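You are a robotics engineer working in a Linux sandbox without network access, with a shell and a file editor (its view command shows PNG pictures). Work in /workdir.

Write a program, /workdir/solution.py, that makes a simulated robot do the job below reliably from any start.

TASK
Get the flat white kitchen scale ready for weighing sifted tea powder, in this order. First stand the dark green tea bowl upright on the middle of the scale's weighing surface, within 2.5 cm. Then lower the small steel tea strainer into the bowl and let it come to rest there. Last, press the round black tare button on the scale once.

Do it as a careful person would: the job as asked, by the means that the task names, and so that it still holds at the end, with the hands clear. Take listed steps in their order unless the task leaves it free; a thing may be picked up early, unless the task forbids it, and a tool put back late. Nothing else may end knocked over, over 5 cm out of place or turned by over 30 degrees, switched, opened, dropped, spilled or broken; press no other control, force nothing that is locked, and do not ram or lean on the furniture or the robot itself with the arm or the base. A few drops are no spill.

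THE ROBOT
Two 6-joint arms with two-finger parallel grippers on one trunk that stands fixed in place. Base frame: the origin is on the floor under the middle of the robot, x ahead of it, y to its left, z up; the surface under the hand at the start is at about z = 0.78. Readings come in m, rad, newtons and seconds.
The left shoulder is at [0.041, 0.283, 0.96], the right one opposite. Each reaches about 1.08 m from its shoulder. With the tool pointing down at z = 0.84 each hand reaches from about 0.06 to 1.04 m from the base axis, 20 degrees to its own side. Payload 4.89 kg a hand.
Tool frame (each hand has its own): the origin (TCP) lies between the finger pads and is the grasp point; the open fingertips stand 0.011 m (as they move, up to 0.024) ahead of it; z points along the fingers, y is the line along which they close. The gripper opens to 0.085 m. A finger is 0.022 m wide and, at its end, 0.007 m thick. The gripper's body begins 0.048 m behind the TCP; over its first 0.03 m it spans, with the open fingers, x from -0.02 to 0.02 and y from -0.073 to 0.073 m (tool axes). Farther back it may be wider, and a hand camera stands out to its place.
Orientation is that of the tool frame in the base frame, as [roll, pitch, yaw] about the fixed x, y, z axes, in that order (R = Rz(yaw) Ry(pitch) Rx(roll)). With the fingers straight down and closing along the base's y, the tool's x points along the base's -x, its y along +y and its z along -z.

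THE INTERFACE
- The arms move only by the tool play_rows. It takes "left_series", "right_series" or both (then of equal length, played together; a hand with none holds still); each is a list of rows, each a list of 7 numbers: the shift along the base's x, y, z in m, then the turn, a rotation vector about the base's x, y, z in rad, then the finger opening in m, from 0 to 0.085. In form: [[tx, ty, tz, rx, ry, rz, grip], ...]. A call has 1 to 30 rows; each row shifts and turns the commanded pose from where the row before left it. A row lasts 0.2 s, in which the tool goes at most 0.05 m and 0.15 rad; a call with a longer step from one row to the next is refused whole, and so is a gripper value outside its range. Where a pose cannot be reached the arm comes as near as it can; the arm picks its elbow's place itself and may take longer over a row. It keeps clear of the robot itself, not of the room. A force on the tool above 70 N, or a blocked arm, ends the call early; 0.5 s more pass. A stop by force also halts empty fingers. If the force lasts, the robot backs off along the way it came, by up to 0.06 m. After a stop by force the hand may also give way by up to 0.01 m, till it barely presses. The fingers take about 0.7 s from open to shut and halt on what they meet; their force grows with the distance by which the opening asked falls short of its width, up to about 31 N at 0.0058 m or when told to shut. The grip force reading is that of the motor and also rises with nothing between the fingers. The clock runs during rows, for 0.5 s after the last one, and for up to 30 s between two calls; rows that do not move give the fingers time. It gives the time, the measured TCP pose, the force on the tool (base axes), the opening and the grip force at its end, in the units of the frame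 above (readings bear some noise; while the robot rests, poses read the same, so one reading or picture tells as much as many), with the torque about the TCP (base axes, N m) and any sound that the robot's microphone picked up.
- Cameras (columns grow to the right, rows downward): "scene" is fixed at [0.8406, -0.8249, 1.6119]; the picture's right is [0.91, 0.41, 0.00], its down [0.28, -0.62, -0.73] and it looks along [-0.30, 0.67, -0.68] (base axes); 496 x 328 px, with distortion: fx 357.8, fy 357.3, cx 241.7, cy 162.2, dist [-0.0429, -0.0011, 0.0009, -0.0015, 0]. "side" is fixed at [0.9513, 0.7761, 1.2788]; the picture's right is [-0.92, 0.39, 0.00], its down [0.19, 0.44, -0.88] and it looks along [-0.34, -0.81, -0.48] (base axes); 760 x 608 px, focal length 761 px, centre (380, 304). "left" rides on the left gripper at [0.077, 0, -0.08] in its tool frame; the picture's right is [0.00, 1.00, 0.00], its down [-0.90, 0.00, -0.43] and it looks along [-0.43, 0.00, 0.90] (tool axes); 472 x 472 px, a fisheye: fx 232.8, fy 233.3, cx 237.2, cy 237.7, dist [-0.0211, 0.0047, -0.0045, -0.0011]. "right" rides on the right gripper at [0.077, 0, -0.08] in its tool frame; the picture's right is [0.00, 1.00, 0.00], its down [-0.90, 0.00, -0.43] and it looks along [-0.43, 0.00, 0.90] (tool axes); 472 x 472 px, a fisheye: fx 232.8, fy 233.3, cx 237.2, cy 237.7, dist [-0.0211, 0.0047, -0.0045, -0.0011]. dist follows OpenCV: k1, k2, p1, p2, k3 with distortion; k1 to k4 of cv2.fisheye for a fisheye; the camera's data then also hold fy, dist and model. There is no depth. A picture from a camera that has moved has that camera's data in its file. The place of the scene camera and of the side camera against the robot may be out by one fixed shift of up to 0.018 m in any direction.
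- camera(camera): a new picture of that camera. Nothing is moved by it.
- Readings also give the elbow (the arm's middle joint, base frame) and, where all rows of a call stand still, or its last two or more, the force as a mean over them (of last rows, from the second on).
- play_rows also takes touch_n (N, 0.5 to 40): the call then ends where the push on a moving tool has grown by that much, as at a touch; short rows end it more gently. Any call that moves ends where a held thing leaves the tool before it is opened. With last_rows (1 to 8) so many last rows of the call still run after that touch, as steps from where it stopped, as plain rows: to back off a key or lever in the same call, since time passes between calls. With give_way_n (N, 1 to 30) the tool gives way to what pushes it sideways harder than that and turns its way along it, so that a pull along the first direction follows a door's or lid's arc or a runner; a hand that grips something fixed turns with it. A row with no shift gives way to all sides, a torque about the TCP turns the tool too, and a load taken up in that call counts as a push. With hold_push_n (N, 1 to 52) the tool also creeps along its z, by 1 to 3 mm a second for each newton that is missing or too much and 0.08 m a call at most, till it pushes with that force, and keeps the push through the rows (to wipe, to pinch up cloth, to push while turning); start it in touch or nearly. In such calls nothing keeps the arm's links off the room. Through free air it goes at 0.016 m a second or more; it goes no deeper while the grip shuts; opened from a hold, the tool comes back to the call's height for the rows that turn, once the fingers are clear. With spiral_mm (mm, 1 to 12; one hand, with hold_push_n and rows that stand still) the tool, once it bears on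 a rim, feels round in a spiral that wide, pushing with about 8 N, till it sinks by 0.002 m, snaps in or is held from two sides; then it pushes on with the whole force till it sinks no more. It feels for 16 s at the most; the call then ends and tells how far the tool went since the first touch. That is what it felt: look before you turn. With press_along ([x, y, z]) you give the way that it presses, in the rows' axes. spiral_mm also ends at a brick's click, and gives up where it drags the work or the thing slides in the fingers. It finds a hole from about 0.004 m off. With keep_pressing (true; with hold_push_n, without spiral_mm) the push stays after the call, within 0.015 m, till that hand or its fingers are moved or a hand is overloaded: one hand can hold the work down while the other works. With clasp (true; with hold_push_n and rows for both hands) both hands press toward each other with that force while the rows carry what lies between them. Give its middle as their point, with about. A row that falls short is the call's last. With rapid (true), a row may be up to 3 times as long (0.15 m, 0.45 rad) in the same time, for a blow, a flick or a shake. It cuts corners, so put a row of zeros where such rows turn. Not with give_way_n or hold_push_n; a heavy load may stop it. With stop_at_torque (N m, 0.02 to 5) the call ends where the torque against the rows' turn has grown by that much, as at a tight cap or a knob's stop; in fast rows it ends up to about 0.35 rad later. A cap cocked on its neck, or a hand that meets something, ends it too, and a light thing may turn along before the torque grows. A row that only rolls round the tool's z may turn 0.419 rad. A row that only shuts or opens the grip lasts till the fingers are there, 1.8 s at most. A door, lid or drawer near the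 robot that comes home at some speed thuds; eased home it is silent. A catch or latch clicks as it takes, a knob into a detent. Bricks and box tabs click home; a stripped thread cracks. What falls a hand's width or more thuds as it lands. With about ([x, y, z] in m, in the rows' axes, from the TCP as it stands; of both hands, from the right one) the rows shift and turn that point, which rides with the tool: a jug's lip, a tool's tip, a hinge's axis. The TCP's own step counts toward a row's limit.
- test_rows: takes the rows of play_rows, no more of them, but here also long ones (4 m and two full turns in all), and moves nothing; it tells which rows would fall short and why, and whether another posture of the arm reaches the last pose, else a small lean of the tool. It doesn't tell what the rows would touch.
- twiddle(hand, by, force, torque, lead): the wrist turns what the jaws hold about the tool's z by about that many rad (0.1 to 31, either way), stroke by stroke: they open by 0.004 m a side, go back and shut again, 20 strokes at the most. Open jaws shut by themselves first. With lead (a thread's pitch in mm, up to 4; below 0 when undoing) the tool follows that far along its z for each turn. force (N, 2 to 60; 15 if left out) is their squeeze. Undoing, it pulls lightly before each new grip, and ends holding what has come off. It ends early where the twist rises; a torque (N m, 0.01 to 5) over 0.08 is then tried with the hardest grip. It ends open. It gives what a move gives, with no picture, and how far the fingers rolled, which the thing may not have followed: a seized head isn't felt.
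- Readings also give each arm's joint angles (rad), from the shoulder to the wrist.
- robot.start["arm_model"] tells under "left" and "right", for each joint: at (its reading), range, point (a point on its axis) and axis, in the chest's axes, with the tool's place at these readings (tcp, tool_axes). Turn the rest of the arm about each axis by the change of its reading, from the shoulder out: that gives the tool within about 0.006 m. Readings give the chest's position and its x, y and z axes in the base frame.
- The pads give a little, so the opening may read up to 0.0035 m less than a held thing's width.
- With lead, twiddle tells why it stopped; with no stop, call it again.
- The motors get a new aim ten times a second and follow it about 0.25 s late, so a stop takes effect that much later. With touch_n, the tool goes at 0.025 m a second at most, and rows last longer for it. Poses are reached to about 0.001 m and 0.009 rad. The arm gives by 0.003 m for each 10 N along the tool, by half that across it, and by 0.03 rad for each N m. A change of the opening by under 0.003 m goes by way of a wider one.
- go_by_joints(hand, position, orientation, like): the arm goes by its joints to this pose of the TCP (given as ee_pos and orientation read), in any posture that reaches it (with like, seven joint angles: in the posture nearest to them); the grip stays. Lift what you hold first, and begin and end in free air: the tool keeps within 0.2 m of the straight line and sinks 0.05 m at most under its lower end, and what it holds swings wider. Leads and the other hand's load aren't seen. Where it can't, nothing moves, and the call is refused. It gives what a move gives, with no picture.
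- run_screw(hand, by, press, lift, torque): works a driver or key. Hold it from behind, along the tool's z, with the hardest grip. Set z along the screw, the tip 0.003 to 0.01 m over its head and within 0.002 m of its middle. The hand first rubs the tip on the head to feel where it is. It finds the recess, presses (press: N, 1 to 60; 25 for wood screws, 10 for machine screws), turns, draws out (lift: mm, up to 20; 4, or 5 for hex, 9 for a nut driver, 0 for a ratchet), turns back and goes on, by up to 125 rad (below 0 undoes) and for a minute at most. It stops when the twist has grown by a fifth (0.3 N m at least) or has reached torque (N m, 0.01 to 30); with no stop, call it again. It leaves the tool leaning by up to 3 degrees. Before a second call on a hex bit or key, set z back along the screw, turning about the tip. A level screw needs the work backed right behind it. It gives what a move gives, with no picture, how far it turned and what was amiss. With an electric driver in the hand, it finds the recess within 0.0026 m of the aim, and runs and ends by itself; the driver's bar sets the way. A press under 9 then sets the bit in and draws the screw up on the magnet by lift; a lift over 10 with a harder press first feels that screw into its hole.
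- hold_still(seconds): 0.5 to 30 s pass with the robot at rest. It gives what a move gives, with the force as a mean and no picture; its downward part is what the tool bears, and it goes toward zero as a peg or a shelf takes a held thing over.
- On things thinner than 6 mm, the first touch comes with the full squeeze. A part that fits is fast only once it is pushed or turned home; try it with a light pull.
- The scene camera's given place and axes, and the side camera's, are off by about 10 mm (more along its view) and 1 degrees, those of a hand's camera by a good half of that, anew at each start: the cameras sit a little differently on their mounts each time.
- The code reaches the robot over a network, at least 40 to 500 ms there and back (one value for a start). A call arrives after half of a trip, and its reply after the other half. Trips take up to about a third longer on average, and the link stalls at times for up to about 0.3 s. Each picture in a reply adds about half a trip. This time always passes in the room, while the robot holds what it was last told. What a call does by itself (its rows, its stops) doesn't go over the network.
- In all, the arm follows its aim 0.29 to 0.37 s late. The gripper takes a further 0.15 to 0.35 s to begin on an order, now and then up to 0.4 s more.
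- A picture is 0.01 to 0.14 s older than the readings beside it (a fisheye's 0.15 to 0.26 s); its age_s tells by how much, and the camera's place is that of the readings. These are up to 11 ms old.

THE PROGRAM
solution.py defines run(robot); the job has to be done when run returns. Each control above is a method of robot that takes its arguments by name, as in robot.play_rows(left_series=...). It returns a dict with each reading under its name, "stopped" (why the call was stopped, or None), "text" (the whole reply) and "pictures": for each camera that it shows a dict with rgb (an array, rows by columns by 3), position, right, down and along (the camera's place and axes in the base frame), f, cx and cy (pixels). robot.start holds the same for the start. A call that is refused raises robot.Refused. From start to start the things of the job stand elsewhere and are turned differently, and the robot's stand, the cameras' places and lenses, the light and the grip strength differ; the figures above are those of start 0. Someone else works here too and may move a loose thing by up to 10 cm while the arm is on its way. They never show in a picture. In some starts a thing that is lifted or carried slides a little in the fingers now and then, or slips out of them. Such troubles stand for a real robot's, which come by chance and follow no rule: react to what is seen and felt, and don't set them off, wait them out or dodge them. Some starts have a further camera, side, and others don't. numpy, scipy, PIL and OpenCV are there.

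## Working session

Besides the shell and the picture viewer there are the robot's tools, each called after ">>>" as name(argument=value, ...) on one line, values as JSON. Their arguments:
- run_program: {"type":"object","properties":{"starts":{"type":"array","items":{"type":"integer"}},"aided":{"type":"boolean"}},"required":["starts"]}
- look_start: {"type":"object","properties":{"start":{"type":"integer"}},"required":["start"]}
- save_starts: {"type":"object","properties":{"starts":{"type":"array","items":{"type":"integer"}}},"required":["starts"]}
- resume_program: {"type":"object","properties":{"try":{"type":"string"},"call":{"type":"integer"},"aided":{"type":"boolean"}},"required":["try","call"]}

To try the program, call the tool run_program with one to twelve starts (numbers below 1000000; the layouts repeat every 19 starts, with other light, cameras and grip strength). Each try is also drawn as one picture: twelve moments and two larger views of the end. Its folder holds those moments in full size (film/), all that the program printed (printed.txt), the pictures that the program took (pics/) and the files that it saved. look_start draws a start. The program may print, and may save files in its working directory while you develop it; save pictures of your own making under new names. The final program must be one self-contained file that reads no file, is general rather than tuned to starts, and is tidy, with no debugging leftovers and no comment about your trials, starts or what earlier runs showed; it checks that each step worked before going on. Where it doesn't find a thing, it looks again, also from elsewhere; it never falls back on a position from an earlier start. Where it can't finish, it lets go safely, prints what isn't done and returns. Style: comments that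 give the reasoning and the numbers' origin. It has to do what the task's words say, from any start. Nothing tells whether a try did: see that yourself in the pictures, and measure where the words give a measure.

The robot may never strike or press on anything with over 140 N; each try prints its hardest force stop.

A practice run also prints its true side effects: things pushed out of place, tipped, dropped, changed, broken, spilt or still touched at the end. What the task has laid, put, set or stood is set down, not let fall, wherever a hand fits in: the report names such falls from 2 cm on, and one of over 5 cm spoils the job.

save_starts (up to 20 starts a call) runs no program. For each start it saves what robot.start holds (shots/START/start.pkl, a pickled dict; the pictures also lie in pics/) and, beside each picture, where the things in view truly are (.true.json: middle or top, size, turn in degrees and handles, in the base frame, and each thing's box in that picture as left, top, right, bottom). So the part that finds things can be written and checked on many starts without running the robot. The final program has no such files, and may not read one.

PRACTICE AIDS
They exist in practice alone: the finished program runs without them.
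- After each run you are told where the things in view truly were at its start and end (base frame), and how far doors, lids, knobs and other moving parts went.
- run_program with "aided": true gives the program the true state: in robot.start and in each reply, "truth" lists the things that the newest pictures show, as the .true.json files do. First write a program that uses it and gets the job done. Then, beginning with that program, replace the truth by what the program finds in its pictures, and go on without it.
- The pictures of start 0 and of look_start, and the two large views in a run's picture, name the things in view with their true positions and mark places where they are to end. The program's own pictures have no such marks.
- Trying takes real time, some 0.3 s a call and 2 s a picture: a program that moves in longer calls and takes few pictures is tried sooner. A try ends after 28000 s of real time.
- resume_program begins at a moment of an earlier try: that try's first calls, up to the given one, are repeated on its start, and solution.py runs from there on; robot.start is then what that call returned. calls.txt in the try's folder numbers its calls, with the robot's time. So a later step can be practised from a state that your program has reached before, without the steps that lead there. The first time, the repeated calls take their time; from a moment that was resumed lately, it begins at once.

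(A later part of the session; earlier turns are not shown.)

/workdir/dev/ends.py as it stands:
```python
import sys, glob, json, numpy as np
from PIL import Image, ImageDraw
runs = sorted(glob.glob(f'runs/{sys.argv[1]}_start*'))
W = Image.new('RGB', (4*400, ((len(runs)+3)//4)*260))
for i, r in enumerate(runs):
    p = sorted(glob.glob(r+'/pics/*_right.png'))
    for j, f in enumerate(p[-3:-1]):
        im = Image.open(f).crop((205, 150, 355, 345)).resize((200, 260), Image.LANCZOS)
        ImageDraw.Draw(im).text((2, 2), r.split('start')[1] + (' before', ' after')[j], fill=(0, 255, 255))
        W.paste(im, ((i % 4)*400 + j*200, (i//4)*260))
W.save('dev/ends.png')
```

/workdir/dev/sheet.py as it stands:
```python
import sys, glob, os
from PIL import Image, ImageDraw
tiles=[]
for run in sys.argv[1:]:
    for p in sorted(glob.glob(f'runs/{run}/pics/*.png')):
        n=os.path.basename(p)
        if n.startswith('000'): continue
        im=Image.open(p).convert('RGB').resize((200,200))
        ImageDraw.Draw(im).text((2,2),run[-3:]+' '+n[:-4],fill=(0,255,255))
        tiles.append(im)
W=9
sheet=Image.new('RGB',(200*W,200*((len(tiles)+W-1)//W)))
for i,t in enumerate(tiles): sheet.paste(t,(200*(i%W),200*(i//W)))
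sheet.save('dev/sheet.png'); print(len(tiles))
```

```bash
cd /workdir && python3 dev/ends.py 025; python3 -W ignore dev/t_dish.py 025; echo; python3 -W ignore dev/t_sag.py 024 025; python3 dev/sheet.py 025_start614; cmp solution.py runs/025_start623/solution.py && cmp solution.py runs/024_start600/solution.py && echo "tested file = final file"; grep -n -E "open\(|truth|imwrite|pickle|\.save\(" solution.py
```

```text
12 median [ -8.   -8.   -8.  -10.5]
618 dishes [ 0.  -2.   0.  -0.5] drop,diff [(3, 0, 0.77), (17, 3, 0.83)]
623 dishes [ 0.  -1.   0.  -0.5] drop,diff [(18, 2, 0.79), (23, 3, 0.76)]
xy diff narrow/wide when not slid [2. 4. 4.]

600 084 lie z 36/ 39 s 14 tip 5.6 | d  1 sag  1 q0.81
600 102 lie z 36/ 39 s 14 tip 4.7 | d  0 sag  1 q0.84 | d -0 sag  1 q0.85 | d -0 sag  1 q0.78 | d -0 sag  2 q0.90 BOWL q0.84 off 8 ring 18 #112
601 048 lie z 35/ 40 s 14 tip 1.8 | d  1 sag  0 q0.81 | d  1 sag -0 q0.85 | d  1 sag  0 q0.76 | d  1 sag  1 q0.91 BOWL q0.73 off 4 ring 20 #059
602 058 lie z 35/ 34 s 14 tip 4.1 | d  0 sag -0 q0.77 | d  0 sag -1 q0.83 | d  0 sag -1 q0.82 | d  0 sag -1 q0.89 BOWL q0.80 off 3 ring 20 #068
603 052 lie z 38/ 40 s 15 tip 2.3 | d  2 sag  3 q0.62 | d  2 sag  3 q0.84 | d  2 sag  3 q0.76 | d  5 sag  7 q0.85 BOWL q0.76 off 7 ring 14 #062
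604 047 lie z 35/ 36 s 13 tip 2.6 | d  3 sag  2 q0.70 | d  2 sag  1 q0.86 | d  2 sag  1 q0.79 | d  1 sag  0 q0.91 BOWL q0.67 off 4 ring 19 #057
605 049 lie z 36/ 35 s 15 tip 3.4 | d -1 sag -0 q0.83 | d -2 sag -1 q0.83 | d  0 sag  0 q0.78 | d -0 sag -0 q0.90 BOWL q0.74 off 5 ring 19 #059
606 055 lie z 34/ 39 s 14 tip 1.0 | d -2 sag  0 q0.70 | d -2 sag -1 q0.83 | d -2 sag -0 q0.80 | d -3 sag -1 q0.91 BOWL q0.74 off 6 ring 19 #065
607 050 lie z 35/ 36 s 14 tip 5.1 | d 23 sag 34 q0.72
607 073 lie z 36/ 33 s 14 tip 5.1 | d  0 sag  0 q0.81 | d  1 sag  1 q0.83 | d  3 sag  5 q0.75 | d  3 sag  5 q0.89 BOWL q0.63 off 5 ring 19 #083
608 049 lie z 34/ 38 s 12 tip 6.2 | d  2 sag  3 q0.75 | d  1 sag  2 q0.81 | d  1 sag  3 q0.75 | d  1 sag  3 q0.85 BOWL q0.78 off 3 ring 20 #060
609 048 lie z 41/ 42 s 16 tip 6.4 | d  5 sag  6 q0.80
609 067 lie z 36/ 35 s 14 tip 5.1 | d  2 sag  1 q0.84 | d  1 sag  0 q0.86 | d  2 sag  1 q0.75 | d  2 sag  1 q0.88 BOWL q0.71 off 1 ring 20 #077
610 057 lie z 35/ 39 s 14 tip 3.0 | d -0 sag -0 q0.84 | d -0 sag -0 q0.83 | d -1 sag -1 q0.78 | d -0 sag -1 q0.89 BOWL q0.68 off 2 ring 21 #067
611 048 lie z 35/ 36 s 15 tip 1.3 | d  0 sag  2 q0.78 | d -1 sag  1 q0.83 | d -1 sag  1 q0.77 | d -1 sag  1 q0.85 BOWL q0.79 off 6 ring 18 #059
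612 050 lie z 35/ 38 s 14 tip 5.0 | d -1 sag -0 q0.82 | d -2 sag -0 q0.85 | d -2 sag -1 q0.79 | d -2 sag -1 q0.91 BOWL q0.70 off 2 ring 20 #061
613 051 lie z 41/ 38 s 15 tip 6.8 | d  4 sag  6 q0.81 | d  5 sag  6 q0.83 | d  5 sag  6 q0.73 | d  4 sag  5 q0.84 BOWL q0.78 off10 ring 21 #061
614 047 lie z 38/ 39 s 15 tip 2.3 | d  1 sag  3 q0.77
614 065 lie z 35/ 40 s 14 tip 0.3 | d  2 sag  2 q0.78 | d  2 sag  1 q0.85 | d  2 sag  3 q0.75 | d  3 sag  3 q0.88 BOWL q0.80 off 2 ring 20 #075
615 055 lie z 35/ 33 s 14 tip 5.6 | d  3 sag  2 q0.75 | d  2 sag -0 q0.84 | d  1 sag -0 q0.74 | d  2 sag  0 q0.90 BOWL q0.75 off 2 ring 20 #065
616 048 lie z 35/ 37 s 14 tip 3.0 | d  1 sag  1 q0.74 | d  0 sag -0 q0.85 | d  1 sag  0 q0.74 | d -0 sag -0 q0.89 BOWL q0.76 off 6 ring 20 #058
617 048 lie z 36/ 33 s 15 tip 3.2 | d -0 sag  1 q0.78 | d -0 sag  1 q0.82 | d -2 sag  1 q0.78 | d -1 sag  2 q0.87 BOWL q0.75 off 5 ring 19 #059
618 048 lie z 35/ 36 s 14 tip 1.4 | d -3 sag -2 q0.78 | d -2 sag -1 q0.81 | d -3 sag -2 q0.80 | d -3 sag -1 q0.90 BOWL q0.72 off 4 ring 19 #059
619 054 lie z 36/ 41 s 13 tip 5.1 | d  1 sag  0 q0.82 | d  1 sag  0 q0.82 | d -0 sag  1 q0.74 | d  0 sag  2 q0.89 BOWL q0.66 off 3 ring 19 #064
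620 051 lie z 36/ 37 s 15 tip 2.8 | d  1 sag  2 q0.73 | d  1 sag  1 q0.84 | d  1 sag  3 q0.78 | d  1 sag  3 q0.89 BOWL q0.76 off 6 ring 20 #061
621 051 lie z 36/ 35 s 14 tip 1.8 | d  1 sag  1 q0.71 | d  0 sag  1 q0.80 | d  0 sag -1 q0.77 | d  0 sag -1 q0.87 BOWL q0.77 off 2 ring 19 #062
622 053 lie z 36/ 36 s 14 tip 4.8 | d  2 sag  2 q0.65 | d  4 sag  5 q0.81 | d  3 sag  5 q0.76 | d  3 sag  5 q0.87 BOWL q0.76 off 3 ring 20 #064
623 048 lie z 41/ 40 s 16 tip 1.9 | d  4 sag  7 q0.74 | d  2 sag  6 q0.86 | d  5 sag  9 q0.78 | d  4 sag  8 q0.90 BOWL q0.71 off 4 ring 21 #059
25
tested file = final file
```

View /workdir/dev/ends.png

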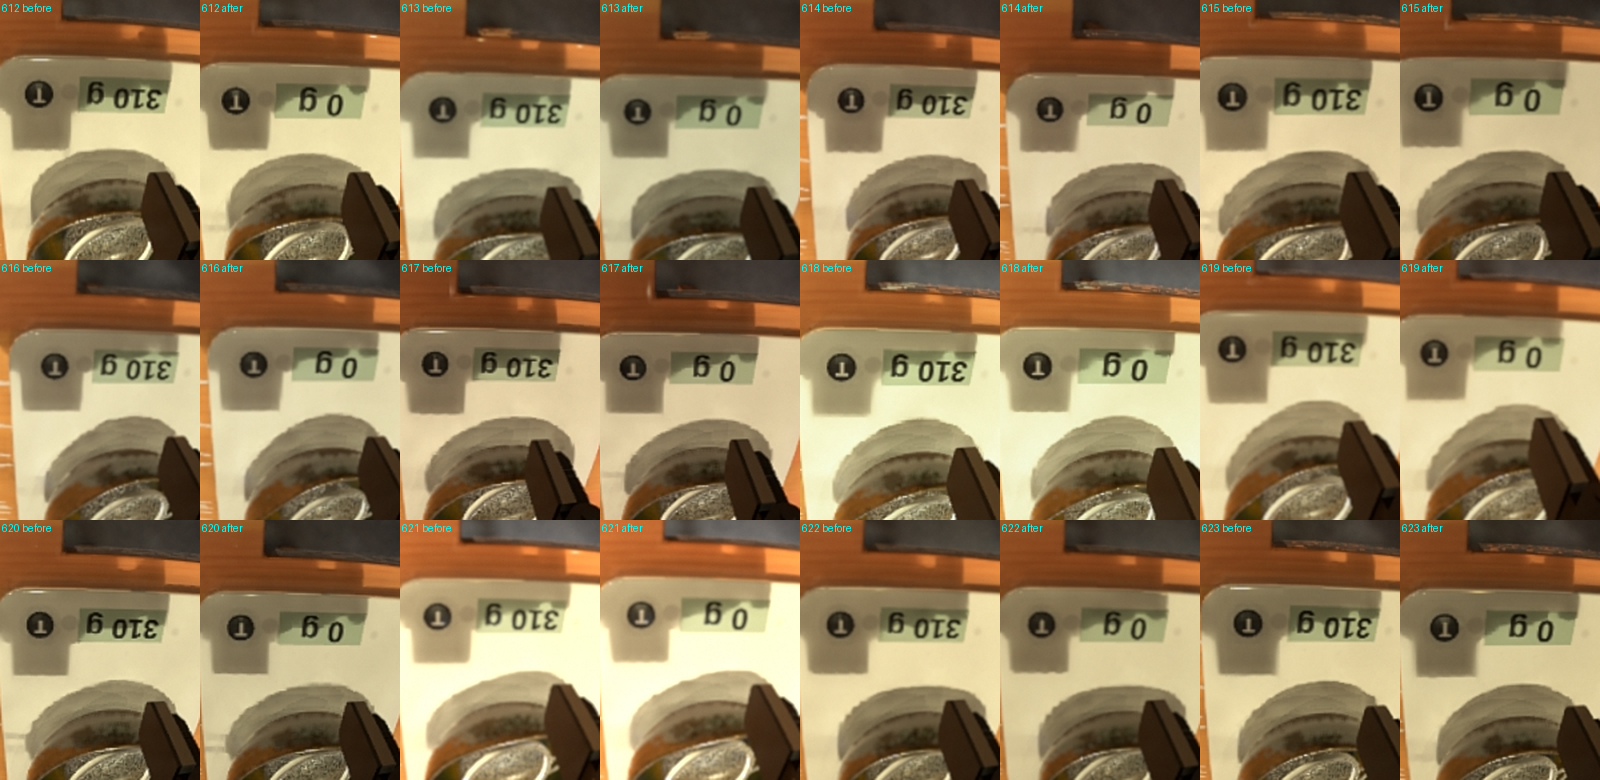

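View /workdir/dev/sheet.png

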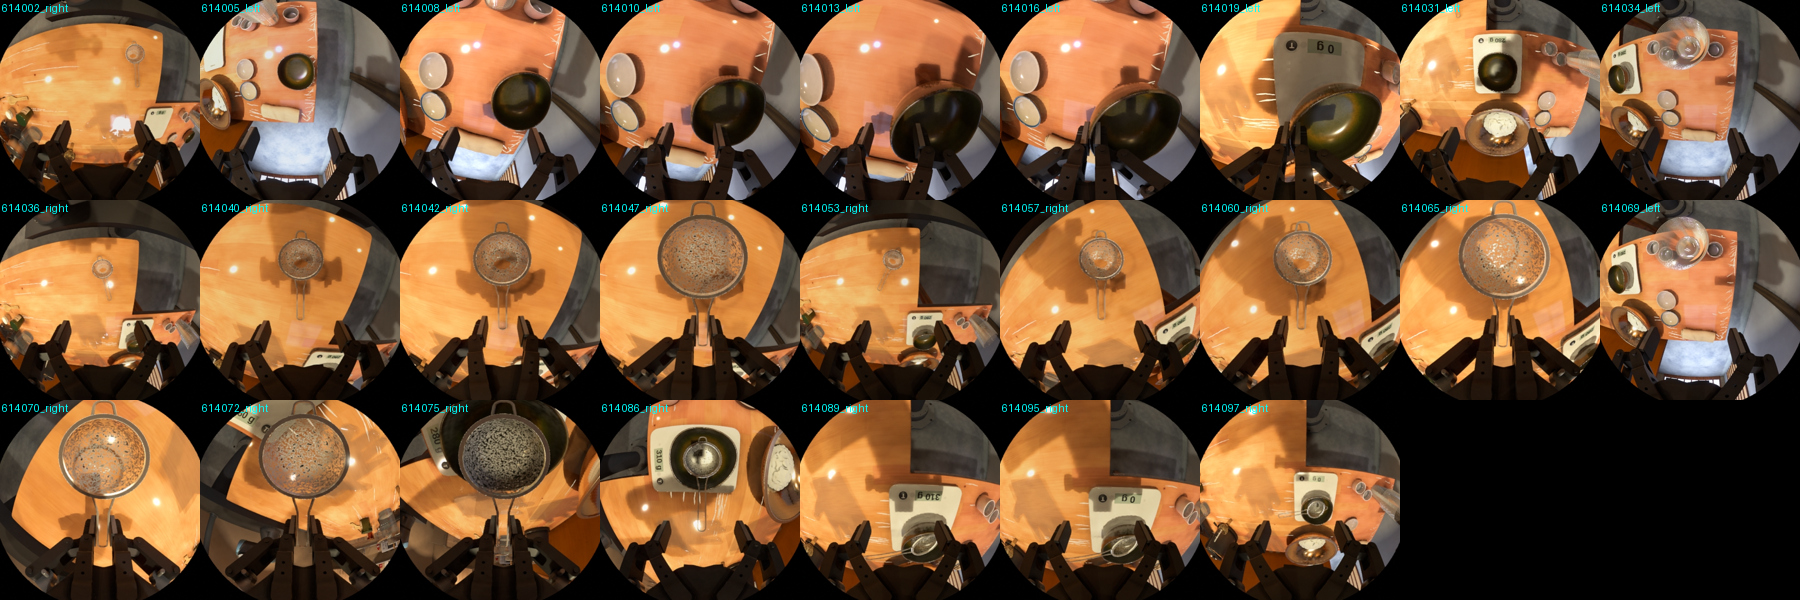

